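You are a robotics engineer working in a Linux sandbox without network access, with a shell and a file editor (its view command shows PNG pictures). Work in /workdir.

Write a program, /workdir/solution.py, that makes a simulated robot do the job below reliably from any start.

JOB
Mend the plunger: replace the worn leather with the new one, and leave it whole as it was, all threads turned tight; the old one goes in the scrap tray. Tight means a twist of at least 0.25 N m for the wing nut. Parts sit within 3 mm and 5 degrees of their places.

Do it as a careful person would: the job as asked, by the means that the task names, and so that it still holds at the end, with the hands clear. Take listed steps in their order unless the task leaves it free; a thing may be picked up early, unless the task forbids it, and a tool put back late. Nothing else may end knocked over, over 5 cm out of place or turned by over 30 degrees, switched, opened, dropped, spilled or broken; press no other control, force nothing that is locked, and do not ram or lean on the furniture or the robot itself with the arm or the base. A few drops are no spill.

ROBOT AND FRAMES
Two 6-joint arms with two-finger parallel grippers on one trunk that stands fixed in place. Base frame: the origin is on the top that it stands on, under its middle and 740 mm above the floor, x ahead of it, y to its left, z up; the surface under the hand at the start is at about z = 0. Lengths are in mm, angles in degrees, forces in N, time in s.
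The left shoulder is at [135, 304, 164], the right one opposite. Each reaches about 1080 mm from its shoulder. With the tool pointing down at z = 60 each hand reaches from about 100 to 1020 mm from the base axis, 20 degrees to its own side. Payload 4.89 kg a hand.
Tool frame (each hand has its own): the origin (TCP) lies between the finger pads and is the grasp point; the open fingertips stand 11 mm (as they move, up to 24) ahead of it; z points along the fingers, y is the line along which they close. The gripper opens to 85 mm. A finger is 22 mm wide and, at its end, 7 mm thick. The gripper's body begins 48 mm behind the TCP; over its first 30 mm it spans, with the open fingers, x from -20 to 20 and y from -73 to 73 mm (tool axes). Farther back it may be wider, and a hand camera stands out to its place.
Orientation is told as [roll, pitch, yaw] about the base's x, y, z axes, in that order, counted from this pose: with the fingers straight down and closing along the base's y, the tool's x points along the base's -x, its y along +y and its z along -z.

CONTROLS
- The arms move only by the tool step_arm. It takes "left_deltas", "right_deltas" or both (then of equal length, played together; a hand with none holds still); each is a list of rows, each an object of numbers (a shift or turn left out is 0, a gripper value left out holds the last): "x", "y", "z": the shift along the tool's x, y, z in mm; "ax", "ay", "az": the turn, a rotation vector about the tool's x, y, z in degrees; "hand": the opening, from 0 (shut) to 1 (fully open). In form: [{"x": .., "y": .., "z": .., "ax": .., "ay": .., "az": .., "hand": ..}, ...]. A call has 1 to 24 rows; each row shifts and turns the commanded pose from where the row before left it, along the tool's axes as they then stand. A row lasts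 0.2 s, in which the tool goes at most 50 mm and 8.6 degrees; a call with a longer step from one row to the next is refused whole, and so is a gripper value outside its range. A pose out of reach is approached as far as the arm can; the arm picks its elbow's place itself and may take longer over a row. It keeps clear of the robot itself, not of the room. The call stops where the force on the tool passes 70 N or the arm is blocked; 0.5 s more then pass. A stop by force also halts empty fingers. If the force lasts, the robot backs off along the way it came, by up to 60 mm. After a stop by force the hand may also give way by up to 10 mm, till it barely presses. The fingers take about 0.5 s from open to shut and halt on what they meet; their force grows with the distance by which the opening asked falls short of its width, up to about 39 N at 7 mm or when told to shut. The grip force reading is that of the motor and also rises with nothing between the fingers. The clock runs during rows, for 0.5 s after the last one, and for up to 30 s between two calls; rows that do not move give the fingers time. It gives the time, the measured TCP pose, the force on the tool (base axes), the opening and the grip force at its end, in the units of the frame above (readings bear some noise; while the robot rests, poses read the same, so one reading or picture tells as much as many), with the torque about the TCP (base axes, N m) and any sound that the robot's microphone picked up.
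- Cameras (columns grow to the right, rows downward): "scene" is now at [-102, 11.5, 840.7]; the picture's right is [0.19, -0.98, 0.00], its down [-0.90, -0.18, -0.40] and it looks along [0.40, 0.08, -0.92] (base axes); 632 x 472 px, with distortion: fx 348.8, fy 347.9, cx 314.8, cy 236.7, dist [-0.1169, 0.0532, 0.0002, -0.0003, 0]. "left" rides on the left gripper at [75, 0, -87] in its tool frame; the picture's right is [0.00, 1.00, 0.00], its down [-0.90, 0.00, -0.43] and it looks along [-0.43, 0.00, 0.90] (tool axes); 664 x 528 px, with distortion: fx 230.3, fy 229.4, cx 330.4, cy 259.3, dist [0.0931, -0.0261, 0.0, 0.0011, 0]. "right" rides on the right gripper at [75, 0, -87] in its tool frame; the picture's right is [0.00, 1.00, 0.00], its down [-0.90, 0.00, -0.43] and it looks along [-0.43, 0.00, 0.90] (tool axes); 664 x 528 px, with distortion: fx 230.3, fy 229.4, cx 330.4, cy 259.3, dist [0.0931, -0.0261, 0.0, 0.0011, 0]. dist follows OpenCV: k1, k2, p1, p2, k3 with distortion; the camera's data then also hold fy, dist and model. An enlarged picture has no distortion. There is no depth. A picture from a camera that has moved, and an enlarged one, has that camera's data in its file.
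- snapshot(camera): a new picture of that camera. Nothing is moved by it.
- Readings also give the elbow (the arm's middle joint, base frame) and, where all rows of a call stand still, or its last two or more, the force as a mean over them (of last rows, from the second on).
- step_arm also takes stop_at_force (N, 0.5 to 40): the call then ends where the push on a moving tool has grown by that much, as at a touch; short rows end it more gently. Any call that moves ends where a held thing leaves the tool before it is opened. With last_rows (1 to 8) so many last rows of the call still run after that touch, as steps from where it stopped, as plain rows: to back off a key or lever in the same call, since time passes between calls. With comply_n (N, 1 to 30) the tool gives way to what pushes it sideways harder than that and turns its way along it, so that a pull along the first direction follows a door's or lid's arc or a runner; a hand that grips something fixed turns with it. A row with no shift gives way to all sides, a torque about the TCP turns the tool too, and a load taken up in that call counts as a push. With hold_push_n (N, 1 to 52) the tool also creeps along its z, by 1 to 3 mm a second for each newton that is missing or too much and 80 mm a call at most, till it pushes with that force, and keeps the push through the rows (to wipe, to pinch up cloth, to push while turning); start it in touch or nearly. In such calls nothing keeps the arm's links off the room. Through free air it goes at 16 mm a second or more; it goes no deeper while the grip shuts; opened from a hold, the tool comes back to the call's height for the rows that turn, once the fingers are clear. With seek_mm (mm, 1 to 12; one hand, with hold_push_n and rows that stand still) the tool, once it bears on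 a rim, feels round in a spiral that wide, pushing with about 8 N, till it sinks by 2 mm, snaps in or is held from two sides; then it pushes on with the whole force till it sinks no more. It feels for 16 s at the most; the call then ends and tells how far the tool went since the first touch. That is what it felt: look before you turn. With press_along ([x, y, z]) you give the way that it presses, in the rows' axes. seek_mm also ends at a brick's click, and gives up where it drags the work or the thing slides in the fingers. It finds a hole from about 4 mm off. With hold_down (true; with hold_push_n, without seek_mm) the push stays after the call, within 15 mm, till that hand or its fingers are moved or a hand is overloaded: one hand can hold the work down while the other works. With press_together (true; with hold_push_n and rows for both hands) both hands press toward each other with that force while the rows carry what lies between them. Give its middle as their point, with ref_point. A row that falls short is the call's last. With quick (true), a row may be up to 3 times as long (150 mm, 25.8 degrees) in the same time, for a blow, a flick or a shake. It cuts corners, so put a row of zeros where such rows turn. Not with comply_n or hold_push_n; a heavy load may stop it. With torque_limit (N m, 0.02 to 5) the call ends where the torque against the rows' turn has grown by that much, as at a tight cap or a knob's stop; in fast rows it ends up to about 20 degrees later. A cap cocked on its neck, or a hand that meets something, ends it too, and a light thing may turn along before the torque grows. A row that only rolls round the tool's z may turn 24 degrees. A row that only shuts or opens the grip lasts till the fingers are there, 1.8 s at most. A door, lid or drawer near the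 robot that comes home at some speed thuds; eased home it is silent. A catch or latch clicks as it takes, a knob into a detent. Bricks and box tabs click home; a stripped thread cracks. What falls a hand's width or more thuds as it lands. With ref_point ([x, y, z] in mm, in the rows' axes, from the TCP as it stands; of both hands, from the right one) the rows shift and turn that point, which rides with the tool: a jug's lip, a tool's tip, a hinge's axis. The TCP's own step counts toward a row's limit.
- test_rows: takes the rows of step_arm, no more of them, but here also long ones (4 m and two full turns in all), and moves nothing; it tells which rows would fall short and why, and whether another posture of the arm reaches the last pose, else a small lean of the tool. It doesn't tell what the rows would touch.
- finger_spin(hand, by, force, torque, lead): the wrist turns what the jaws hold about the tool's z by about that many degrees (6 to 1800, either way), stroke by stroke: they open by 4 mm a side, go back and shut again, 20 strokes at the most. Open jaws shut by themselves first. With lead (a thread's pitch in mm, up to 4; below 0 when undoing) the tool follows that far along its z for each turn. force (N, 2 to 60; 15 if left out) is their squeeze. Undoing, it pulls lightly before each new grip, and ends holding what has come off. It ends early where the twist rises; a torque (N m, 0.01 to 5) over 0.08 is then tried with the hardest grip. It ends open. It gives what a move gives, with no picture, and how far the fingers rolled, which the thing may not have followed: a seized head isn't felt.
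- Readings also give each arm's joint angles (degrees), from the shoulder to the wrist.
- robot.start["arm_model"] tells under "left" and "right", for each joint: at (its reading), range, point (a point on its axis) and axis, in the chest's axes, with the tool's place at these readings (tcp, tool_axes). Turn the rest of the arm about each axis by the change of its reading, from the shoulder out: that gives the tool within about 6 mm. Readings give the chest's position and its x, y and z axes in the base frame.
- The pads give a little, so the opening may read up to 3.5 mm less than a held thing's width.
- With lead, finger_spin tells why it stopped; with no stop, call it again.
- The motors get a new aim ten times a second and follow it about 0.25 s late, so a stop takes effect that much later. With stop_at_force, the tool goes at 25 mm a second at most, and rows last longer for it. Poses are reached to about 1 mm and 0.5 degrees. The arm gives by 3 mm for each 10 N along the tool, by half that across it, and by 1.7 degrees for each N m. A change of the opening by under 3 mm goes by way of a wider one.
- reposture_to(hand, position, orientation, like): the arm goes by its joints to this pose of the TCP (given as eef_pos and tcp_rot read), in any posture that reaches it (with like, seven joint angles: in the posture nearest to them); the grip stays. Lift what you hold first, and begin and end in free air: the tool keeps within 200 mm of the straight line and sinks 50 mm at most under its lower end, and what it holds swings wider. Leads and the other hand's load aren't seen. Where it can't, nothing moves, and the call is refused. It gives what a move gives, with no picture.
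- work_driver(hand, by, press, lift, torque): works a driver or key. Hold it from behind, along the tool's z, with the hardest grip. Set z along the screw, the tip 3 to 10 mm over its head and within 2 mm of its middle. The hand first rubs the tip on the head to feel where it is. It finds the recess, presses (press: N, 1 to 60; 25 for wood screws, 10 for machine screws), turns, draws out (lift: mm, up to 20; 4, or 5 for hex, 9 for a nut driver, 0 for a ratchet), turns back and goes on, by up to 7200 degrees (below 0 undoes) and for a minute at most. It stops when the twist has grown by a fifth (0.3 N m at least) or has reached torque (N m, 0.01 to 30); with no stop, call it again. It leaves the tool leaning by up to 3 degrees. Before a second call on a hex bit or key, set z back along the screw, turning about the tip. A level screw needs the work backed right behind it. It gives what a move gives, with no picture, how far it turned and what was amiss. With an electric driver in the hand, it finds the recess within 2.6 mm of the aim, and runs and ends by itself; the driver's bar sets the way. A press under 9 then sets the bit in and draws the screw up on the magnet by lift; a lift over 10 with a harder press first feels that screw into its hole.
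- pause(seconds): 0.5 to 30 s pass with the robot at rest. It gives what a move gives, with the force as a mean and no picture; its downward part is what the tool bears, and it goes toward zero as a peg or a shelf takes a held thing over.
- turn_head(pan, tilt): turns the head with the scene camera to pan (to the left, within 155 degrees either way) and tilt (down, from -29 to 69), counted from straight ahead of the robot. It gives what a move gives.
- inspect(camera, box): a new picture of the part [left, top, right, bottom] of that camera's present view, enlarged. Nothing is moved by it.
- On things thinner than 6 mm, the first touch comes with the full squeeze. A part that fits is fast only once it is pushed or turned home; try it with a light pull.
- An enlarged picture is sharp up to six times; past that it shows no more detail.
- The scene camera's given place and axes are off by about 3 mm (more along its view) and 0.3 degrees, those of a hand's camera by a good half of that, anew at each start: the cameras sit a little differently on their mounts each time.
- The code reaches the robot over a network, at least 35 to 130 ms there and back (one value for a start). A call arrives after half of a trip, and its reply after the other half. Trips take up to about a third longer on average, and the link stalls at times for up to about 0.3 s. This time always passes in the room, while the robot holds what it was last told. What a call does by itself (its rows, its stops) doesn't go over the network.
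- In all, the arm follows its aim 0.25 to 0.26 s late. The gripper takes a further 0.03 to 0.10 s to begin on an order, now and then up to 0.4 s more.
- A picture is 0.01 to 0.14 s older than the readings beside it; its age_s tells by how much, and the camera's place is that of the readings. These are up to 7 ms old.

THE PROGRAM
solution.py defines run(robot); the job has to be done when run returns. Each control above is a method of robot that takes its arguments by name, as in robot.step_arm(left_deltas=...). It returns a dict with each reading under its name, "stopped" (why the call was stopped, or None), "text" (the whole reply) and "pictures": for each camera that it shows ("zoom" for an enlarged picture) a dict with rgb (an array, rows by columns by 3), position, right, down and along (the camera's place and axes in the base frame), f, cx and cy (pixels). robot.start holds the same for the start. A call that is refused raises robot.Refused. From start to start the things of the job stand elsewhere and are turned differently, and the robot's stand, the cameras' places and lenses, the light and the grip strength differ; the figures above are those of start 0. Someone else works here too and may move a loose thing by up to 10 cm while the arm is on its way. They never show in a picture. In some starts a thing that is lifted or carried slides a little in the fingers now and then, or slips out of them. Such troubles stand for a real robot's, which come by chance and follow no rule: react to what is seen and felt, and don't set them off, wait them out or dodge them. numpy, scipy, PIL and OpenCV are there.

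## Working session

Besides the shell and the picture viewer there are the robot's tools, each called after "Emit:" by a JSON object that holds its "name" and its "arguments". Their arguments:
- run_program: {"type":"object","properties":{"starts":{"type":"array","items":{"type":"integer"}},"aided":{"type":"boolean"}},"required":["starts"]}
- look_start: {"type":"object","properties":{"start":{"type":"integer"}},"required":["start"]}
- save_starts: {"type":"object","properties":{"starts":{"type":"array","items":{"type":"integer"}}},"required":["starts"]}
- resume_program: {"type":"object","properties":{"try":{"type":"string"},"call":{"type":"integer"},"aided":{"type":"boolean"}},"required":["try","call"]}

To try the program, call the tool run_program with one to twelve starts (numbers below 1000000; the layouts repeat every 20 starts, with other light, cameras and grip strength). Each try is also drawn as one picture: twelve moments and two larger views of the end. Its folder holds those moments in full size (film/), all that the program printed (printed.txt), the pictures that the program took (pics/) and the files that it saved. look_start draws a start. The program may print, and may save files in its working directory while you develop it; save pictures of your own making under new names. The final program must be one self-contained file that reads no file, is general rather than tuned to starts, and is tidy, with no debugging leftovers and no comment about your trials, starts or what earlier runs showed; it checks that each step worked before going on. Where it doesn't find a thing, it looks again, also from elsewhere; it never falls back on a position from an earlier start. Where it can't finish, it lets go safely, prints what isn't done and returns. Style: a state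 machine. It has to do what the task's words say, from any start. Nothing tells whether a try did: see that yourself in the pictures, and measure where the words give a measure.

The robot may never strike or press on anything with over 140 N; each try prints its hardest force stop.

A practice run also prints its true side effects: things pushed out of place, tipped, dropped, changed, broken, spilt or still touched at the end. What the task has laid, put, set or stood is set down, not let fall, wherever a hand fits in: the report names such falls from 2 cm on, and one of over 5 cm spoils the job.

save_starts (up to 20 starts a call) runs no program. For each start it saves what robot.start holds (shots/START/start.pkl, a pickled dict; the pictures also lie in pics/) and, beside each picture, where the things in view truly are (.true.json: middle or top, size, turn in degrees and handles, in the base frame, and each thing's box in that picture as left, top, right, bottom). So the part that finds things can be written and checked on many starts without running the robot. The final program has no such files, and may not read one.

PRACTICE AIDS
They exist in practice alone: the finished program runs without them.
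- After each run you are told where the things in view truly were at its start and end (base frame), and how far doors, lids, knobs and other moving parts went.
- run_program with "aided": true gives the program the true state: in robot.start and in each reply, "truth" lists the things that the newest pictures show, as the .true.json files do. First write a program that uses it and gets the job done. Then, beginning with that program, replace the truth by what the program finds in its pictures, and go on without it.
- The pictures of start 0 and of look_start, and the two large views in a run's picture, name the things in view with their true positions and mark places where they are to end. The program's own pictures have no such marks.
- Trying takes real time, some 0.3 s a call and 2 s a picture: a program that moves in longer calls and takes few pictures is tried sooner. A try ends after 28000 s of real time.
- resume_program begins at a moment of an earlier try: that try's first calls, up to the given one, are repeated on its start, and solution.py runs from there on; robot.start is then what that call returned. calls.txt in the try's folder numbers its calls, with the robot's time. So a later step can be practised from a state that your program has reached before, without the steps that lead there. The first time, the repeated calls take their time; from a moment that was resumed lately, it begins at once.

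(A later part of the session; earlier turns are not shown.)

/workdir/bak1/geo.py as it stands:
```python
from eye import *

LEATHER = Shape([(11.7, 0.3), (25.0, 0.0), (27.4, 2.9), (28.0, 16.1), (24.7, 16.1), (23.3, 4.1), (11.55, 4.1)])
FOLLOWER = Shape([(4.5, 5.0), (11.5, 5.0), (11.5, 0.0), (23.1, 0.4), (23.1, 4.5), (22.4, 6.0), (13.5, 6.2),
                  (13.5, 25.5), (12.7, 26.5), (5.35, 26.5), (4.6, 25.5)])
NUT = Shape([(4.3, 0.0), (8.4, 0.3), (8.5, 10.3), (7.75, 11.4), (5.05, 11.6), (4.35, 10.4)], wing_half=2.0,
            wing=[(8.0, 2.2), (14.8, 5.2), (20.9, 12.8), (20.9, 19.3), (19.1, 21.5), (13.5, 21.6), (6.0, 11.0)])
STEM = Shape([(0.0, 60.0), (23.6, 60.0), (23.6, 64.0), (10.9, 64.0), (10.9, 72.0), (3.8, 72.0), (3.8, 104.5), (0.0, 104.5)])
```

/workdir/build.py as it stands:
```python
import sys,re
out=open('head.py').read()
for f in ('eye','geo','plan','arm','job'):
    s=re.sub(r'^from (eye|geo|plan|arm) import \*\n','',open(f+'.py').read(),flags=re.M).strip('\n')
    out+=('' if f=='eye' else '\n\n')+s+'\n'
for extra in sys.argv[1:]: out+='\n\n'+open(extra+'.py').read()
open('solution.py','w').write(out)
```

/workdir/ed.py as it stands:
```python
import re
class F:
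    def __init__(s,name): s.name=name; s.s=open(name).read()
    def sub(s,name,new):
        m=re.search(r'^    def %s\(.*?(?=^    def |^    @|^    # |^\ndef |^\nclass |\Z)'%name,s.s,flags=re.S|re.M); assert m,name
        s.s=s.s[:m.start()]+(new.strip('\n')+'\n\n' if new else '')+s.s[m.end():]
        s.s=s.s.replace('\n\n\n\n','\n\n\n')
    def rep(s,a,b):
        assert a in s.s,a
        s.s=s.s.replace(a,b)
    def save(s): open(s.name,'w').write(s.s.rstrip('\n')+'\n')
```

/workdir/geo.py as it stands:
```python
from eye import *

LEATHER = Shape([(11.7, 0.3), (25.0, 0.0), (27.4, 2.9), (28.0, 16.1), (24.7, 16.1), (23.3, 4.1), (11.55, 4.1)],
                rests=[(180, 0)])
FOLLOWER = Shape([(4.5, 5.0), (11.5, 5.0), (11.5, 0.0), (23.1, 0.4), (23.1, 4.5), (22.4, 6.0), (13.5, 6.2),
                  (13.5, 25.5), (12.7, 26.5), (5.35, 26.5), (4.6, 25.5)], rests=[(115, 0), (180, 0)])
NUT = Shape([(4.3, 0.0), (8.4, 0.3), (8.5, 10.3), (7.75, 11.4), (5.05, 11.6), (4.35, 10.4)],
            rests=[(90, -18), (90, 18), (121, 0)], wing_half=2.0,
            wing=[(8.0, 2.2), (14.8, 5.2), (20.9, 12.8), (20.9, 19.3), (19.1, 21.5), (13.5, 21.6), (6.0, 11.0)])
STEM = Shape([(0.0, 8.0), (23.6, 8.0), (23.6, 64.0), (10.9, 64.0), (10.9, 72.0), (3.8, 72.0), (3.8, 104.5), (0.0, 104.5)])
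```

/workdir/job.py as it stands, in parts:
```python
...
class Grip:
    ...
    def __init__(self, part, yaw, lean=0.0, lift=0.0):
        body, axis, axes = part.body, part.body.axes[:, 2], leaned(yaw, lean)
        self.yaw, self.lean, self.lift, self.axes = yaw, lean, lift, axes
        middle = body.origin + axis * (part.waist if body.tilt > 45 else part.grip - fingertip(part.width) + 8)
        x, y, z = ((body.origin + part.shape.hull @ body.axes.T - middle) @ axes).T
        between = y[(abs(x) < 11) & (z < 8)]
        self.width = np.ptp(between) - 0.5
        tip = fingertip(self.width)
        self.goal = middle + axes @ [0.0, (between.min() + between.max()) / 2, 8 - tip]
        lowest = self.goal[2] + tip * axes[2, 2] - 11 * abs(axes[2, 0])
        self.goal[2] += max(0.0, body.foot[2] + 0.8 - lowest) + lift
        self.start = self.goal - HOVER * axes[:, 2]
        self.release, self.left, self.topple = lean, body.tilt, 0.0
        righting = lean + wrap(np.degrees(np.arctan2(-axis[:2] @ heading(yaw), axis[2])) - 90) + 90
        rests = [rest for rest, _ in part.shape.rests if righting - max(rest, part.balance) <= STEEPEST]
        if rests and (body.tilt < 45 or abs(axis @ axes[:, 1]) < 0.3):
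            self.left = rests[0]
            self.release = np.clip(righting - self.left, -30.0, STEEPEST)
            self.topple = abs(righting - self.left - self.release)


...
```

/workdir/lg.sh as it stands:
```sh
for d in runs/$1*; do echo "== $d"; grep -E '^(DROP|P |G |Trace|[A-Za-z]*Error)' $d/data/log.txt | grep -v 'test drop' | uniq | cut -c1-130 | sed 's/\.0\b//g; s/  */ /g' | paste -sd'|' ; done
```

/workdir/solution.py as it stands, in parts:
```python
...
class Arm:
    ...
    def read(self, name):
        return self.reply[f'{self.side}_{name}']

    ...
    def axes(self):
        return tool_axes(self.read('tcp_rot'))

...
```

```bash
cd /workdir && sed -n 420,800p job.py
```

```text
        steady = False
        for _ in range(6):
            self.hover(part, guess, preferred)
            body = self.measure(part, guess, 12.0)
            part.lost = body is None
            if part.lost:
                return False
            part.body, moved = body, np.linalg.norm(body.foot[:2] - guess.foot[:2])
            if steady and moved < 1.5 or self.on_stud(part):
                return True
            steady, guess, preferred = moved < 15, body, None
        return False

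    def hover(self, part, body, preferred):
        """Bring the open hand over a part, or as near to that as there is room and reach for."""
        yaw, room = self.best_yaw(part, body.foot, body.yaw, preferred)
        places = [body.foot + (part.grip + HOVER) * UP] if room > 0 else []
        places += [np.array([*(body.foot[:2] * (1 - share) + self.axis * share), TRAVEL]) for share in (0, 0.2, 0.4, 0.6)]
        place = next((place for place in places if self.in_front(place) and self.arm.reaches(place, yaw)), places[-1])
        self.fly(place, place[2], yaw, part.gape)

    def confirm(self, part, body):
        """Take a part's place from a look at it, or search for the part if that look missed it."""
        part.body, part.lost = body or part.body, body is None
        if part.lost:
            self.find(part)

    def hunt(self, part):
        """Yield guesses at a part that is not where it was: on the stud, then ever wider over the table."""
        last = part.body.foot[:2]
        if np.linalg.norm(last - self.axis) < 100:
            yield Body(part.shape, [*self.axis, part.seat + 4.0])
        tiles = sorted(last + grid(110.0, 440, 440, 0)[:, :2], key=lambda tile: np.linalg.norm(tile - last))
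        tiles = [tile for tile in tiles if -30 < tile[0] < 700 and -480 < tile[1] < 560 and self.in_front(tile, -60)]
        for near, yaw in ((True, 0.0), (True, 150.0), (False, 0.0)):
            for tile in tiles[:9] if near else tiles:
                viewpoint = np.clip(last if near else tile, [220, -330], [420, 270])
                if np.linalg.norm(self.arm.aim[:2] - viewpoint) > 90 or abs(self.arm.yaw - yaw) > 20 or self.arm.aim[2] < 300:
                    self.fly(viewpoint, 320.0, yaw, 85)
                body = self.pick_out(part, [*tile, 0.0], 60.0, part.shape.rests)
                if body and self.in_front(body.foot) and all(
                        np.linalg.norm(other.middle - body.middle) > 15 for other in self.neighbours(part, body.foot)):
                    yield body

    def in_hand(self, part):
        """The held part's pose, which may have slid since it was gripped."""
        arm = self.arm
        frame = upright(arm.yaw) @ upright(0.0)
        guess = Body(part.shape, self.carried().origin).spun(arm.yaw)
        view = self.look(guess.middle, part.shape.radius + 14)
        guesses = [guess.spun(angle) for angle in (range(-24, 25, 8) if part is self.nut else [0])]
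        body, score = search(view, guesses, (7, 0, 10), [3.0, 0.3, 3.0, 1.0, 3.0, 8.0], frame=frame)
        if score < SURE - 0.1:
            raise Trouble(f'the {part.name} cannot be made out in the fingers')
        if part is self.nut and np.linalg.norm(body.origin[:2] - guess.origin[:2]) < 1.3:
            body.origin[:2] = (body.origin[:2] + 2 * guess.origin[:2]) / 3
        return body

    def tray_is_at(self, place):
        """Look for the tray past the held leather, from higher up if it does not show."""
        self.check_hold()
        tray = Plan(self.look(), 14.0, self.wood).tray()
        for viewpoint in VIEWPOINTS:
            if tray is None:
                self.arm.play(self.arm.to_height(viewpoint[2]) + self.arm.line(viewpoint) + STILL)
                tray = Plan(self.look(), 14.0, self.wood).tray()
        if tray is None:
            raise Trouble('the tray is nowhere to be seen')
        self.tray = tray
        return np.linalg.norm(tray.middle - place) < 10

    def in_front(self, place, margin=0.0):
        """Whether the hand can travel over a place without meeting the leaflet, which leans back from its foot."""
        if self.leaflet is None:
            return True
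        ahead = heading(self.leaflet.yaw)
        return self.leaflet.gap(place[:2] - 110 * ahead) > 110 + margin and (self.leaflet.middle - place[:2]) @ ahead > 40 + margin

    def carried(self):
        """The held part, if it is still in the fingers as it was gripped."""
        return Body(self.held.shape, self.arm.pos + self.arm.axes @ self.held.origin, self.arm.axes @ self.held.axes)

    def at_stud(self, foot):
        return self.axis is not None and np.linalg.norm(foot[:2] - self.axis) < 10 and 50 < foot[2] < STUD_TOP + 4

    def on_stud(self, part):
        return self.at_stud((self.carried() if part is self.holding else part.body).foot)

    def seated(self, part, within):
        return self.on_stud(part) and abs(part.body.origin[2] - part.seat) < within and part.body.tilt < 1.5 * within

    def in_tray(self, part):
        body = part.body
        return self.tray.gap(body.foot) < -28 and body.foot[2] < TRAY_FLOOR + 4 and abs(wrap(body.tilt, 180)) < 10

    # Room for the hand

    def obstacles(self, part):
        blocks = [*self.clutter, self.plate, Block(self.axis, 66.0, radius=28.0), Block(self.axis, STUD_TOP, radius=5.0)]
        blocks.append(Block(self.axis + [900, 0], 900.0, (1000, 3000)))
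        for along, across in ((43, 28), (43, -28), (-43, 28), (-43, -28)):
            bolt = self.axis + along * heading(self.plate.yaw) + across * heading(self.plate.yaw + 90)
            blocks.append(Block(bolt, 14.0, radius=8.0))
        for yaw, length, width in ((0, 150, 120), (180, 150, 120), (90, 120, 150), (270, 120, 150)):
            yaw += self.tray.yaw
            blocks.append(Block(self.tray.middle + (length / 2 - 3) * heading(yaw), 22.0, (6, width), yaw))
        for other in self.parts:
            if other is not part and not other.lost:
                body = other.body
                blocks.append(Block(body.middle, 2 * body.middle[2] - body.foot[2], radius=other.shape.radius))
        for back in range(0, 100, 20) if self.leaflet else ():
            yaw = self.leaflet.yaw
            blocks.append(Block(self.leaflet.middle + back * heading(yaw), 2.5 * (back + 28), self.leaflet.size, yaw))
        return blocks

    def room(self, blocks, goal, axes, opening):
        """How far (mm) the hand keeps from the blocks with the TCP at a goal, or at each of several.

        A leaning hand brings the wrist low, so that is counted too.
        """
        hand, joints = hand_points(opening), self.arm.wrist_joints(goal, axes)
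        points, radii = goal[..., None, :] + hand @ axes.T, np.zeros(len(hand))
        if axes[2, 2] > -0.99:
            flange = goal[..., None, :] - np.outer([120, 170], axes[:, 2])
            points, radii = np.concatenate([points, flange, joints], -2), np.r_[radii, 48, 48, 70, 70, 70]
        under = points[..., 2] - radii
        room = np.min([np.maximum(block.gap(points) - radii, 3 * (under - block.height)) for block in blocks], axis=(0, -1))
        over_table = 3 * np.delete(under, np.flatnonzero(hand[:, 2] > 0), -1).min(-1)
        return np.min([room, over_table, REACH - np.linalg.norm(joints[..., 2, :2] - self.arm.base, axis=-1)], axis=0)

    def best_yaw(self, part, foot, wings=None, near=None):
        """The yaw with room for the hand to grip a part that stands here and the least turning, and that room (mm)."""
        foot, blocks = np.array(foot), self.obstacles(part)
        low, high = self.arm.yaw_range(foot)
        near = self.arm.yaw if near is None else near
        yaws = [np.clip(near, low, high), *np.arange(low, high, 10.0)]
        if part is self.nut and wings is not None:
            yaws = np.arange(low + (wings - low) % 180, high, 180.0)
        rooms = {yaw: self.room(blocks, foot + part.grip * UP, upright(yaw), part.gape) for yaw in yaws}
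        return max(rooms.items(), key=lambda item: min(item[1], 20.0) - abs(item[0] - near) / 100)

    def awkward_grips(self, part):
        """The grips with room for a part that is tipped or hemmed in, those first that leave it least tilted."""
        body, blocks = part.body, self.obstacles(part)
        low, high = self.arm.yaw_range(body.foot)
        yaws, leans, lifts = np.arange(low, high, 10.0), range(-40, 41, 10), (0.0, 4.0)
        if 45 < body.tilt < 150:
            lying = np.degrees(np.arctan2(body.axes[1, 2], body.axes[0, 2]))
            yaws, lifts = np.arange(low + (lying - low) % 90, high, 90.0), [0.0]
        elif part is self.nut:
            yaws = np.arange(low + (body.yaw - low) % 90, high, 90.0)
        merits = {}
        for grip in (Grip(part, yaw, lean, lift) for yaw in yaws for lean in leans for lift in lifts):
            room = self.room(blocks, np.array([grip.start, grip.goal]), grip.axes, grip.width + 12).min()
            if room > 1 and self.in_front(grip.start):
                shallow = 0.5 if part is self.nut and body.tilt > 45 else 0.05
                strain = shallow * abs(grip.lean) + 0.05 * abs(grip.release) + 0.08 * grip.topple + grip.lift
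                merits[grip] = min(room, 15.0) - 0.3 * grip.left - strain
        return sorted(merits, key=merits.get, reverse=True)

    def work_spot(self, part, z):
        """A bare place and a yaw at which the hand can set the held part down with the lean that rights it."""
        blocks, choices = self.obstacles(part), []
        spots = grid(30.0, 180, 420, 0) + [300, -30, z]
        bare = np.min([block.gap(spots) - (30 if block.height > 110 else 0) for block in [*blocks, self.tray]], axis=0)
        for yaw in range(-150, 240, 15):
            room = np.minimum(self.room(blocks, spots, leaned(yaw, self.release), self.width + 18), bare - 55)
            merits = np.minimum(room, 20.0) - 0.02 * np.linalg.norm(spots[:, :2] - self.axis, axis=1)
            choices += [(merit, spot, yaw) for merit, spot in zip(merits[room > 3], spots[room > 3])]
        for _, spot, yaw in sorted(choices, key=lambda choice: -choice[0])[:150]:
            if self.arm.reaches(spot, yaw, self.release):
                return spot, yaw
        raise Trouble(f'there is no place to stand the {part.name} up')

    def free_spot(self, part):
        """A bare place on the table, near the plunger and well away from everything else."""
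        blocks = [*self.obstacles(part), self.tray]
        spots = [self.axis + distance * heading(angle) for distance in (115, 130, 150, 175) for angle in range(0, 360, 10)]
        spots = [spot for spot in spots if spot[0] > 110]

        def merit(spot):
            gap = min(block.gap(spot) - (50 if block.height > 110 else 0) for block in blocks)
            return min(gap, 75.0) - 0.3 * np.linalg.norm(spot - self.axis)

        return max(spots, key=merit)

    # Moving

    def fly(self, place, z, yaw, opening=None, lean=0.0):
        """Bring the hand to a height over a place."""
        arm, goal = self.arm, np.array([*place[:2], z])
        rows = arm.fingers(opening) if opening is not None and abs(opening - arm.opening) > 3 else []
        arm.play(rows + arm.route(goal, yaw if lean else np.clip(yaw, *arm.yaw_range(goal)), lean) + STILL * 2)

    def take(self, part, yaw=None):
        """Grip a part squarely, wherever it is and however it lies."""
        for _ in range(5):
            if self.holding is not part:
                self.find(part, yaw)
                self.grip(part)
            if self.release is None:
                return
            self.stand_up(part)
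        raise Trouble(f'the {part.name} does not stay upright')

    def grip(self, part):
        """Grip the part that the hand hovers over: squarely if it can, else so as to stand it up elsewhere."""
        arm, body = self.arm, part.body
        yaw, room = self.best_yaw(part, body.foot, body.yaw)
        grip = Grip(part, yaw)
        square = body.tilt < 12 and room > 1 and self.in_front(grip.goal) and arm.reaches(grip.goal, yaw)
        if not square:
            grip = next((grip for grip in self.awkward_grips(part)[:150] if arm.reaches(grip.goal, grip.yaw, grip.lean)), None)
            if grip is None:
                raise Trouble(f'there is no room to grip the {part.name}')
        if not square or abs(yaw - arm.yaw) > 10 or np.linalg.norm(grip.goal[:2] - arm.aim[:2]) > 15:
            self.fly(grip.start, grip.start[2], grip.yaw, part.gape if square else grip.width + 12, grip.lean)
        if arm.settle(grip.goal, 0.9, arm.line(grip.start, grip.axes), stop_at_force=8):
            raise Trouble(f'the fingers met something on the way to the {part.name}')
        if square:
            self.close_on(part, part.width)
            return
        self.close_on(part, grip.width, grip.release)
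        if not self.on_stud(part) and arm.play(arm.line(grip.start), stop_at_force=15):
            self.let_go()
            raise Trouble(f'the {part.name} is caught')

    def stand_up(self, part):
        """Set a part that is held awkwardly down on a bare spot, leaning the hand so that the part is righted."""
        axes = leaned(0.0, self.release)
        points = np.vstack([self.held.origin + part.shape.hull @ self.held.axes.T, hand_points(self.width)])
        spot, yaw = self.work_spot(part, -(points @ axes[2]).min())
        self.carry(spot, yaw, self.release)
        self.touch_down(spot[2])
        part.body = Body(part.shape, [*part.body.foot[:2], 0.0])

    def close_on(self, part, width, release=None):
        """Shut the fingers on a part. One that is gripped awkwardly may turn between them and come out narrower."""
        arm = self.arm
        arm.play(arm.fingers(0))
        self.holding, self.width, self.release = part, width, release
        self.held = Body(part.shape, (part.body.origin - arm.pos) @ arm.axes * [1, 0, 1], arm.axes.T @ part.body.axes)
        if not (width - 3.5 if release is None else width / 2) < arm.opening < width + 3.5:
            self.let_go()
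            raise Trouble(f'the fingers did not close on the {part.name}')
        self.width = arm.opening

    def check_hold(self):
        if abs(self.arm.opening - self.width) > 5:
            raise Slipped(f'the {self.holding.name} slipped out of the fingers')

    def let_go(self):
        """Open the fingers and rise. The part is taken to be where they held it."""
        arm, part = self.arm, self.holding
        self.holding, part.body = None, self.carried()
        arm.play(arm.fingers(self.width + 18.0) + arm.to_height(arm.aim[2] + HOVER) + STILL)

    def comes_free(self):
        """Pull lightly on the held part, and tell whether it follows."""
        arm = self.arm
        height, before = arm.aim[2], arm.pos[2]
        arm.play(arm.to_height(height + 3.5) + STILL * 3)
        self.check_hold()
        if arm.read('wrist_force')[2] > -3.5 and arm.pos[2] > before + 1.5:
            return True
        arm.play(arm.to_height(height))
        return False

    def carry(self, place, yaw, lean=0.0):
        """Lift the held part, gently while it is on the stud, and bring it over a place."""
        arm, part = self.arm, self.holding
        if self.on_stud(part) and arm.play(arm.to_height(STUD_TOP + part.grip + 5), stop_at_force=15):
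            raise Trouble(f'the {part.name} catches on the stud')
        self.check_hold()
        self.fly(place, TRAVEL, yaw, lean=lean)
        self.check_hold()

    def touch_down(self, rest):
        """Lower the held part till it touches, with the TCP at about this height, and let go."""
        arm = self.arm
        arm.play(arm.to_height(rest + 28))
        self.check_hold()
        touched = arm.play(arm.to_height(rest + 8, step=5.0) + arm.to_height(rest - 8, step=2.0), stop_at_force=3)
        self.check_hold()
        if not touched or arm.pos[2] > rest + 14:
            raise Trouble(f'the {self.holding.name} did not touch down where it should')
        self.let_go()

    def set_down(self, floor):
        """Set the held part down under the hand, and see that it stands there."""
        part = self.holding
        self.touch_down(floor + part.grip)
        self.confirm(part, self.measure(part, part.body.put([*part.body.foot[:2], floor]), 10.0))

    def lay_aside(self, part):
        spot = self.free_spot(part)
        self.take(part, self.best_yaw(part, [*spot, 0.0])[0])
        self.carry(spot, self.best_yaw(part, [*spot, 0.0])[0])
        self.set_down(0.0)

    def line_up(self, part, z):
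        """Hold the part level with its underside at a height on the plunger's axis. Gives its offset from the TCP."""
        arm = self.arm
        body = self.in_hand(part)
        righting = turned(np.degrees(np.cross(body.axes[:, 2], UP)) * (body.tilt > 2.0))
        offset = righting @ (body.origin - arm.pos)
        goal = [*self.axis, z] - offset
        if arm.settle(goal, 0.5, arm.line([*goal[:2], arm.aim[2]], righting @ arm.aim_axes), stop_at_force=6):
            raise Trouble(f'the {part.name} met the plunger too early')
        self.check_hold()
        return offset

    def slide_on(self, part, catch):
        """Put a part over the stud and down on its seat; `catch` is the height at which its hole must line up."""
        arm = self.arm
        if self.holding is not part:
            self.find(part)
            if self.seated(part, 1.8):
                return
            self.grip(part)
        self.take(part)
        self.carry(self.axis, arm.yaw)
        offset = self.line_up(part, catch + 3.0)
        bottom = part.seat - offset[2]
        for seek in (None, 2, 4):
            if seek:
                arm.play(STILL * 2, hold_push_n=8, seek_mm=seek)
            if arm.pos[2] > bottom + 1.0:
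                arm.play(arm.to_height(bottom - 4.0, step=2.5), stop_at_force=5)
            self.check_hold()
            if arm.pos[2] < bottom + 2.0:
                break
        if arm.pos[2] > part.seat + 12.0 - offset[2]:
            raise Trouble(f'the {part.name} does not go over the stud')
        self.let_go()
        self.confirm(part, self.measure(part, Body(part.shape, [*self.axis, part.seat]), 3.0))
        if not self.seated(part, 1.8):
            raise Trouble(f'the {part.name} is not down on its seat')

    def grip_nut(self, yaw):
        """Grip the nut on the stud by its hub, with the wings between the fingers."""
        arm, nut = self.arm, self.nut
        self.holding = None
        rows = arm.fingers(WING_GAPE) + arm.spin(yaw - arm.yaw)
        goal = np.array([*self.axis, nut.body.origin[2] + nut.grip])
        if arm.aim[2] > goal[2] + 5:
            arm.play(rows + arm.line([*self.axis, arm.aim[2]], upright(yaw)))
            if arm.settle(goal, 0.9, stop_at_force=8):
                raise Trouble('the fingers met something on the way to the nut')
        else:
            arm.play(rows + arm.line(goal, upright(yaw)))
        self.close_on(nut, nut.width)

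    def turn_nut(self, by, **options):
        """Turn the held nut on its thread, and tell whether the twist ended the turn."""
        arm, nut = self.arm, self.nut
        before = arm.yaw
        stopped = arm.play(arm.spin(by, PITCH), **options)
        nut.body = Body(NUT, nut.body.origin + UP * PITCH * (arm.yaw - before) / 360).spun(arm.yaw)
        return stopped


def run(robot):
    Job(robot).run()
```

```bash
cd /workdir && python - <<'E'
from ed import *
f=F('job.py')
f.rep("        if rests and (body.tilt < 45 or abs(axis @ axes[:, 1]) < 0.3):","        if rests and righting > -30 - part.balance and (body.tilt < 45 or abs(axis @ axes[:, 1]) < 0.3):")
f.save()
E
grep -n "righting > -30" job.py; python build.py dev drop && python -c "import ast;ast.parse(open('solution.py').read())"; ls runs | tail -3
```

```text
59:        if rests and righting > -30 - part.balance and (body.tilt < 45 or abs(axis @ axes[:, 1]) < 0.3):
024_start62
024_start64
024_start66
```

Emit:
{"name": "run_program", "arguments": {"starts": [120,121], "aided": true}}

```text
start 120: the program ran to its end; ended at 822 s after 416 calls; force stops 0; side effects: none; picture: runs/025_start120/film.png
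truly, at the start (base frame, mm): new leather middle [317.0, 287.0, 8.0], turned -13.0 degrees; follower middle [300.0, 150.0, 81.0], turned -90.0 degrees; wing nut middle [300.0, 150.0, 105.0], turned -90.0 degrees; worn leather middle [300.0, 150.0, 72.0], turned -90.0 degrees; pump barrel middle [662.0, 580.0, 140.0], turned -55.0 degrees; leaflet middle [552.0, 155.0, 133.0], turned -87.0 degrees
truly, at the end (base frame, mm): new leather middle [300.0, 150.0, 72.0], turned 105.0 degrees; follower middle [300.0, 150.0, 81.0], turned -101.0 degrees; wing nut middle [293.0, 113.0, 19.0], turned 143.0 degrees; worn leather middle [271.0, -121.0, 12.0], turned -88.0 degrees; scrap tray top [265.0, -116.0, 4.0], turned -115.0 degrees; leaflet middle [552.0, 155.0, 133.0], turned -87.0 degrees; scrap tray middle [265.0, -116.0, 11.0], turned -115.0 degrees; woven grip middle [110.0, -170.0, 28.0], turned -77.0 degrees
Not done:

start 121: the program ran to its end; ended at 921 s after 455 calls; force stops 0; side effects: none; picture: runs/025_start121/film.png
truly, at the start (base frame, mm): new leather middle [264.0, 137.0, 8.0], turned 153.0 degrees; follower middle [250.0, 0.0, 81.0], turned -90.0 degrees; worn leather middle [250.0, 0.0, 72.0], turned -90.0 degrees; leaflet middle [574.0, -56.0, 133.0], turned -102.0 degrees; pump barrel middle [612.0, 430.0, 140.0], turned -55.0 degrees
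truly, at the end (base frame, mm): new leather middle [270.0, 267.0, 8.0], turned -120.0 degrees; follower middle [154.0, 117.0, 13.0], turned 15.0 degrees; wing nut middle [365.0, 1.0, 11.0], turned -18.0 degrees; worn leather middle [179.0, -137.0, 12.0], turned -85.0 degrees; scrap tray top [178.0, -136.0, 4.0], turned -111.0 degrees; leaflet middle [574.0, -56.0, 133.0], turned -102.0 degrees; pump barrel middle [612.0, 430.0, 140.0], turned -55.0 degrees
CRASH RuntimeError("long hunt {'name': 'new leather', 'centre': [270.0, 267.0, 8.0], 'size': [56.0, 56.0,
```

```bash
cd /workdir; bash lg.sh 025; echo; grep -n "DROP wing" runs/025_start120/data/log.txt; tail -60 runs/025_start120/data/log.txt | cut -c1-220
```

```text
== runs/025_start120
DROP wing nut at 21 -> 88 [240, 214, 11] -93 0|G wing nut tilt 0 lean [0, -30, -2.5] release -30 w 41.300000000000026|G closed 42|G stood at [181.5 152.1 64.8] yaw -105 [66.5, 37.1, 0, 80, 87.6, 94.1, 172.3]|DROP follower at 35 -> 179 [316, -28, 13] -86 0|DROP worn leather at 16 -> 90 [261, 69, 12] -119 9|DROP new leather at 34 -> 79 [299, 229, 12] 105 10|DROP follower at 27 -> 72 [282, 80, 18] 149 115|G follower tilt 116 lean [0.1, 0.3, -159.7] release 65 w 45.69476830894449|G closed 45.7|G stood at [149.2 238.4 64.3] yaw 45 [64.2, 71.9, 0, 23.9, 32.3, 72.7, 8.7]|DROP wing nut at 28 -> 38 [293, 113, 19] 143 0|P start_nut: there is no room to grip the wing nut|P Not done: start nut, run down, tighten, review
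== runs/025_start121
DROP wing nut at 29 -> 142 [376, -65, 8] 47 90|G wing nut tilt 93 lean [0, -0.2, 138.3] release 65 w 40.56429363340348|G closed 40.8|P lay_nut: the part slipped out of the fingers|G wing nut tilt 122 lean [0, -0.2, -62.7] release 32 w 41.305652828835704|G closed 42|P lay_nut: the part slipped out of the fingers|G wing nut tilt 90 lean [0.1, 0, -83.9] release 65 w 40.67323257214271|G closed 41.1|G stood at [391.9 -2.1 63.2] yaw 90 [51.7, 47.8, 0, 72.4, 61.3, 124, -18.6]|DROP follower at 13 -> 169 [210, 164, 18] -1 115|G follower tilt 179 lean [-0.1, -30, 122] release 34 w 45.755132773662474|P lay_follower: the fingers did not close on the follower|G follower tilt 179 lean [0, -30.1, 162.7] release 35 w 45.740852297678956|P lay_follower: the fingers did not close on the follower|G follower tilt 115 lean [0.1, -20.1, 58.1] release -20 w 33.71133238829577|G closed 27.1|G stood at [148.9 119.8 79.4] yaw -105 [67.6, 26, 0, 95.6, 101.9, 92.5, 173]|G follower tilt 116 lean [0.4, -30, 164.8] release 65 w 45.69626313425434|G closed 44.6|G stood at [151.4 119. 59.4] yaw 150 [86.8, 40.1, 0, 90.9, 87.3, 143.8, -40.4]|G worn leather tilt 20 lean [-0.1, -0.3, -90.4] release 1 w 56.08093966914196|G closed 56.5|G stood at [ 359.1 -121.8 71.7] yaw -135 [26.3, 2.4, 0, 132.6, 136.3, 89.9, 161.4]|P scrap_worn: the place is out of reach|DROP new leather at 28 -> 268 [270, 267, 8] -120 180|Traceback (most recent call last):|RuntimeError: long hunt {'name': 'new leather', 'centre': [270, 267, 8], 'size': [56, 56, 16], 'yaw': -120, 'tilt': 

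88:DROP wing nut at 21 -> 88 [240.0, 214.0, 11.0] -93.0 0
506:DROP wing nut at 28 -> 38 [293.0, 113.0, 19.0] 143.0 0
  S pic81 recognise<measure<close_in<find<take<start_nut [296.2 111.1  27.2] y-121 t121.2 q0.30
  V measure wing nut [293.3 112.6  18.8] y144 t0.0 true ([293.0, 113.0, 19.0], 143.0, 0)
M 749 fly<hover<close_in<find<take<start_nut [293.6, 113.1, 160.6] e[0.3 0.5 0.6] y-36 F[0.3, 0.0, 1.3] T0.01 o34.9   
  S pic82 recognise<measure<close_in<find<take<start_nut [294.3 112.3   7.5] y143 t2.2 q0.84
  S pic82 recognise<measure<close_in<find<take<start_nut [283.8  89.4  22.9] y169 t91.2 q0.26
  S pic82 recognise<measure<close_in<find<take<start_nut [308.8 126.5  14.3] y-37 t90.3 q0.51
  S pic82 recognise<measure<close_in<find<take<start_nut [297.  110.9  25.8] y-121 t122.2 q0.31
  V measure wing nut [293.8 112.6  18.8] y143 t0.0 true ([293.0, 113.0, 19.0], 143.0, 0)
P start_nut: there is no room to grip the wing nut
M 759 recover [293.5, 113.1, 160.5] e[0.  0.2 0.2] y-36 F[-0.9, 0.4, 0.5] T0.02 o34.9   
M 759 recover [293.5, 113.1, 160.5] e[0.  0.2 0.2] y-36 F[0.3, -0.2, 0.6] T-0.02 o34.9   
M 761 fly<hover<close_in<find<take<start_nut [293.5, 113.1, 160.6] e[-0.3  0.5  0.6] y-37 F[-0.7, -0.3, 0.1] T-0.02 o34.9   
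  S pic83 recognise<measure<close_in<find<take<start_nut [294.2 112.4   7.6] y143 t2.0 q0.84
  S pic83 recognise<measure<close_in<find<take<start_nut [284.7  89.6  20.2] y171 t90.9 q0.25
  S pic83 recognise<measure<close_in<find<take<start_nut [306.3 128.2  21.6] y-37 t90.6 q0.47
  S pic83 recognise<measure<close_in<find<take<start_nut [290.1 110.7  14.1] y111 t121.2 q0.27
  V measure wing nut [293.8 112.6  18.8] y143 t0.0 true ([293.0, 113.0, 19.0], 143.0, 0)
M 769 fly<hover<close_in<find<take<start_nut [293.6, 113.1, 159.4] e[-0.2  0.5 -0.6] y-37 F[0.4, 0.4, 0.0] T-0.03 o34.9   
  S pic84 recognise<measure<close_in<find<take<start_nut [293.6 112.8   8.9] y143 t0.5 q0.82
  S pic84 recognise<measure<close_in<find<take<start_nut [299.8 113.9  10.4] y148 t89.4 q0.24
  S pic84 recognise<measure<close_in<find<take<start_nut [304.8 129.3  24.4] y-37 t91.3 q0.50
  S pic84 recognise<measure<close_in<find<take<start_nut [290.1 110.7  14. ] y111 t121.6 q0.32
  V measure wing nut [293.8 112.6  18.8] y143 t0.0 true ([293.0, 113.0, 19.0], 143.0, 0)
P start_nut: there is no room to grip the wing nut
M 778 recover [293.6, 113.1, 159.4] e[-0.1  0.3 -0.3] y-37 F[-0.3, 0.9, 0.4] T0.0 o34.9   
M 779 recover [293.6, 113.1, 159.4] e[-0.1  0.3 -0.6] y-37 F[-0.7, 0.6, 0.2] T0.01 o34.9   
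M 780 fly<hover<close_in<find<take<start_nut [293.9, 112.1, 160.6] e[ 0.1 -0.5  0.6] y-37 F[0.6, 0.0, -0.3] T0.02 o34.9   
  S pic85 recognise<measure<close_in<find<take<start_nut [294.4 112.4   7.7] y144 t1.8 q0.83
  S pic85 recognise<measure<close_in<find<take<start_nut [284.2  89.6  23. ] y170 t90.4 q0.24
  S pic85 recognise<measure<close_in<find<take<start_nut [309.1 126.3  13.1] y-37 t88.9 q0.45
  S pic85 recognise<measure<close_in<find<take<start_nut [289.8 111.1  14.9] y110 t120.7 q0.29
  V measure wing nut [294.  112.5  18.8] y143 t0.0 true ([293.0, 113.0, 19.0], 143.0, 0)
M 788 fly<hover<close_in<find<take<start_nut [293.9, 112.1, 160.6] e[-0.1 -0.4  0.6] y-37 F[0.1, -0.1, 0.2] T0.01 o34.9   
  S pic86 recognise<measure<close_in<find<take<start_nut [294.2 112.5   8.5] y143 t2.2 q0.83
  S pic86 recognise<measure<close_in<find<take<start_nut [284.1  89.3  22.4] y169 t90.3 q0.26
  S pic86 recognise<measure<close_in<find<take<start_nut [305.1 129.   24.1] y-38 t89.5 q0.39
  S pic86 recognise<measure<close_in<find<take<start_nut [296.9 111.3  27.2] y-120 t122.0 q0.31
  V measure wing nut [293.9 112.5  18.8] y143 t0.0 true ([293.0, 113.0, 19.0], 143.0, 0)
P start_nut: there is no room to grip the wing nut
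M 798 recover [293.8, 112.1, 160.6] e[-0.1 -0.2  0.3] y-37 F[-0.1, -0.4, -0.4] T-0.03 o34.9   
M 799 recover [293.9, 112.1, 160.6] e[-0.  -0.2  0.3] y-37 F[-0.6, -0.2, 0.3] T0.03 o34.9   
M 800 fly<hover<close_in<find<take<start_nut [294.7, 112.5, 159.5] e[ 0.8 -0.  -0.5] y-37 F[-0.1, 0.1, 0.1] T0.01 o34.9   
  S pic87 recognise<measure<close_in<find<take<start_nut [294.2 112.5   7.8] y144 t2.6 q0.84
  S pic87 recognise<measure<close_in<find<take<start_nut [284.3  89.2  20.6] y169 t90.5 q0.25
  S pic87 recognise<measure<close_in<find<take<start_nut [309.1 126.3  12.6] y-37 t90.1 q0.50
  S pic87 recognise<measure<close_in<find<take<start_nut [291.9 104.9  26.9] y-149 t120.7 q0.28
  V measure wing nut [293.7 112.7  18.8] y143 t0.0 true ([293.0, 113.0, 19.0], 143.0, 0)
M 809 fly<hover<close_in<find<take<start_nut [293.3, 113.1, 159.2] e[-0.4  0.4 -0.8] y-37 F[0.6, 0.1, -0.6] T0.04 o34.9   
  S pic88 recognise<measure<close_in<find<take<start_nut [293.8 112.5   8.2] y143 t2.0 q0.84
  S pic88 recognise<measure<close_in<find<take<start_nut [300.4 104.8  21.6] y149 t90.6 q0.29
  S pic88 recognise<measure<close_in<find<take<start_nut [306.3 128.1  20.7] y-37 t91.5 q0.50
  S pic88 recognise<measure<close_in<find<take<start_nut [291.5 104.8  26.6] y-149 t120.8 q0.26
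  V measure wing nut [293.5 112.6  18.8] y143 t0.0 true ([293.0, 113.0, 19.0], 143.0, 0)
P start_nut: there is no room to grip the wing nut
M 818 recover<give_up [293.3, 113.1, 159.2] e[-0.2  0.2 -0.4] y-37 F[-0.5, -0.2, -0.9] T0.01 o34.9   
M 819 recover<give_up [294.4, 113.5, 160.3] e[0.9 0.6 0.3] y-37 F[-0.2, 0.3, -0.2] T0.02 o34.9   
M 821 recover<give_up [294.4, 113.5, 160.3] e[0.5 0.3 0.2] y-37 F[0.2, 0.8, -0.5] T-0.01 o34.9   
M 822 recover<give_up [294.4, 113.5, 160.3] e[0.5 0.3 0.2] y-37 F[-0.2, -0.1, -0.1] T0.04 o34.9   
P Not done: start nut, run down, tighten, review
axis [299.9 150. ] mount [-1.9 -0.8  3.2] clutter [(array([0., 0.]), array([0., 0.])), (array([ 60., 420.]), array([0., 0.])), (array([  60., -420.]), array([0., 0.])), (array([ 98.8, 462.5]), array([225. ,  72.5])), (ar
```

```bash
cd /workdir && awk '/^DROP new/{f=1} f' runs/025_start121/data/log.txt | grep -v '^  S' | cut -c1-230 | head -70
```

```text
DROP new leather at 28 -> 268 [270.0, 267.0, 8.0] -120.0 180
P fit_leather: test drop
M 852 recover [253.6, 27.7, 156.7] e[-1.2  0.1 -2.8] y-49 F[0.4, -0.2, 0.2] T0.04 o0.0 ([270.0, 267.0, 8.0], -120.0, 180)  
M 854 let_go<recover [252.2, 26.7, 197.1] e[-2.6 -0.9 -2.4] y-49 F[0.0, 0.4, 0.5] T0.01 o73.9   
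M 856 recover [252.1, 26.7, 196.9] e[-2.3 -0.8 -2.2] y-49 F[-0.4, 1.3, 0.1] T-0.06 o73.9   
M 856 recover [252.1, 26.7, 196.9] e[-2.3 -0.8 -2.2] y-49 F[0.3, -0.1, -0.3] T0.0 o73.9   
M 858 fly<hover<close_in<find<slide_on<fit_leather [250.2, 0.5, 130.1] e[0.2 0.5 0.1] y-49 F[0.6, -0.4, -0.6] T0.02 o73.9   
  V measure new leather None true ([270.0, 267.0, 8.0], -120.0, 180)
M 872 fly<hunt<find<slide_on<fit_leather [252.9, 27.8, 320.3] e[-1.   0.3  0.3] y0 F[0.2, -0.2, 0.1] T-0.01 o85.2   
  C wrong colour new leather
  V pick_out new leather None true ([270.0, 267.0, 8.0], -120.0, 180)
  V pick_out new leather None true ([270.0, 267.0, 8.0], -120.0, 180)
  V pick_out new leather None true ([270.0, 267.0, 8.0], -120.0, 180)
  V pick_out new leather None true ([270.0, 267.0, 8.0], -120.0, 180)
  V pick_out new leather None true ([270.0, 267.0, 8.0], -120.0, 180)
  C wrong colour new leather
  V pick_out new leather None true ([270.0, 267.0, 8.0], -120.0, 180)
  V pick_out new leather None true ([270.0, 267.0, 8.0], -120.0, 180)
  C wrong colour new leather
  V pick_out new leather None true ([270.0, 267.0, 8.0], -120.0, 180)
  V pick_out new leather None true ([270.0, 267.0, 8.0], -120.0, 180)
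M 884 fly<hunt<find<slide_on<fit_leather [253.2, 28.5, 319.2] e[-0.7  1.  -0.8] y150 F[-0.1, -0.4, 0.9] T-0.04 o85.2   
  C wrong colour new leather
  V pick_out new leather None true ([270.0, 267.0, 8.0], -120.0, 180)
  V pick_out new leather None true ([270.0, 267.0, 8.0], -120.0, 180)
  V pick_out new leather None true ([270.0, 267.0, 8.0], -120.0, 180)
  V pick_out new leather None true ([270.0, 267.0, 8.0], -120.0, 180)
  V pick_out new leather None true ([270.0, 267.0, 8.0], -120.0, 180)
  C wrong colour new leather
  V pick_out new leather None true ([270.0, 267.0, 8.0], -120.0, 180)
  V pick_out new leather None true ([270.0, 267.0, 8.0], -120.0, 180)
  V pick_out new leather None true ([270.0, 267.0, 8.0], -120.0, 180)
  V pick_out new leather None true ([270.0, 267.0, 8.0], -120.0, 180)
M 896 fly<hunt<find<slide_on<fit_leather [254.1, 27.6, 319.4] e[ 0.2  0.1 -0.6] y0 F[0.2, 0.1, -0.4] T-0.01 o85.2   
  C wrong colour new leather
  V pick_out new leather None true ([270.0, 267.0, 8.0], -120.0, 180)
M 899 fly<hunt<find<slide_on<fit_leather [254.4, -82.5, 318.8] e[ 0.5  0.  -1.2] y0 F[-0.1, 0.0, 1.0] T-0.01 o85.2   
  V pick_out new leather None true ([270.0, 267.0, 8.0], -120.0, 180)
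M 902 fly<hunt<find<slide_on<fit_leather [221.4, 25.9, 316.8] e[ 1.4 -1.6 -3.2] y0 F[-0.5, 0.9, 0.2] T-0.01 o85.2   
  V pick_out new leather None true ([270.0, 267.0, 8.0], -120.0, 180)
M 905 fly<hunt<find<slide_on<fit_leather [362.6, 27.3, 321.3] e[-1.3 -0.2  1.3] y0 F[0.4, 0.0, 1.4] T0.01 o85.2   
  V pick_out new leather None true ([270.0, 267.0, 8.0], -120.0, 180)
M 908 fly<hunt<find<slide_on<fit_leather [252.7, 139.7, 320.2] e[-1.2  2.2  0.2] y0 F[0.6, -0.3, 0.3] T0.02 o85.2   
  V pick_out new leather None true ([270.0, 267.0, 8.0], -120.0, 180)
M 912 fly<hunt<find<slide_on<fit_leather [222.7, -79.8, 321.2] e[2.7 2.7 1.2] y0 F[-0.1, 0.1, -0.2] T-0.02 o85.2   
  C wrong colour new leather
  V pick_out new leather None true ([270.0, 267.0, 8.0], -120.0, 180)
M 914 fly<hunt<find<slide_on<fit_leather [364.5, -83.4, 319.2] e[ 0.6 -0.9 -0.8] y0 F[0.3, 0.3, 0.8] T0.02 o85.2   
  V pick_out new leather None true ([270.0, 267.0, 8.0], -120.0, 180)
M 918 fly<hunt<find<slide_on<fit_leather [219.3, 137.3, 318.1] e[-0.7 -0.2 -1.9] y0 F[-0.9, -0.2, -0.1] T-0.02 o85.2   
  C wrong colour new leather
  V pick_out new leather None true ([270.0, 267.0, 8.0], -120.0, 180)
M 921 fly<hunt<find<slide_on<fit_leather [362.2, 135.9, 321.0] e[-1.7 -1.6  1. ] y0 F[0.6, -0.7, -0.3] T0.0 o85.2   
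Traceback (most recent call last):
  File "solution.py", line 1407, in run
    try: j.run()
         ~~~~~^^
  File "solution.py", line 658, in run
    state = state()
  File "solution.py", line 778, in fit_leather
    self.slide_on(self.new, BOSS_TOP)
    ~~~~~~~~~~~~~^^^^^^^^^^^^^^^^^^^^
  File "solution.py", line 1298, in slide_on
    self.find(part)
    ~~~~~~~~~^^^^^^
  File "solution.py", line 1439, in _find2
    try: _find(s, part, yaw)
         ~~~~~^^^^^^^^^^^^^^
  File "solution.py", line 977, in find
    if not any(self.close_in(part, guess, yaw) for guess in self.hunt(part)):
```

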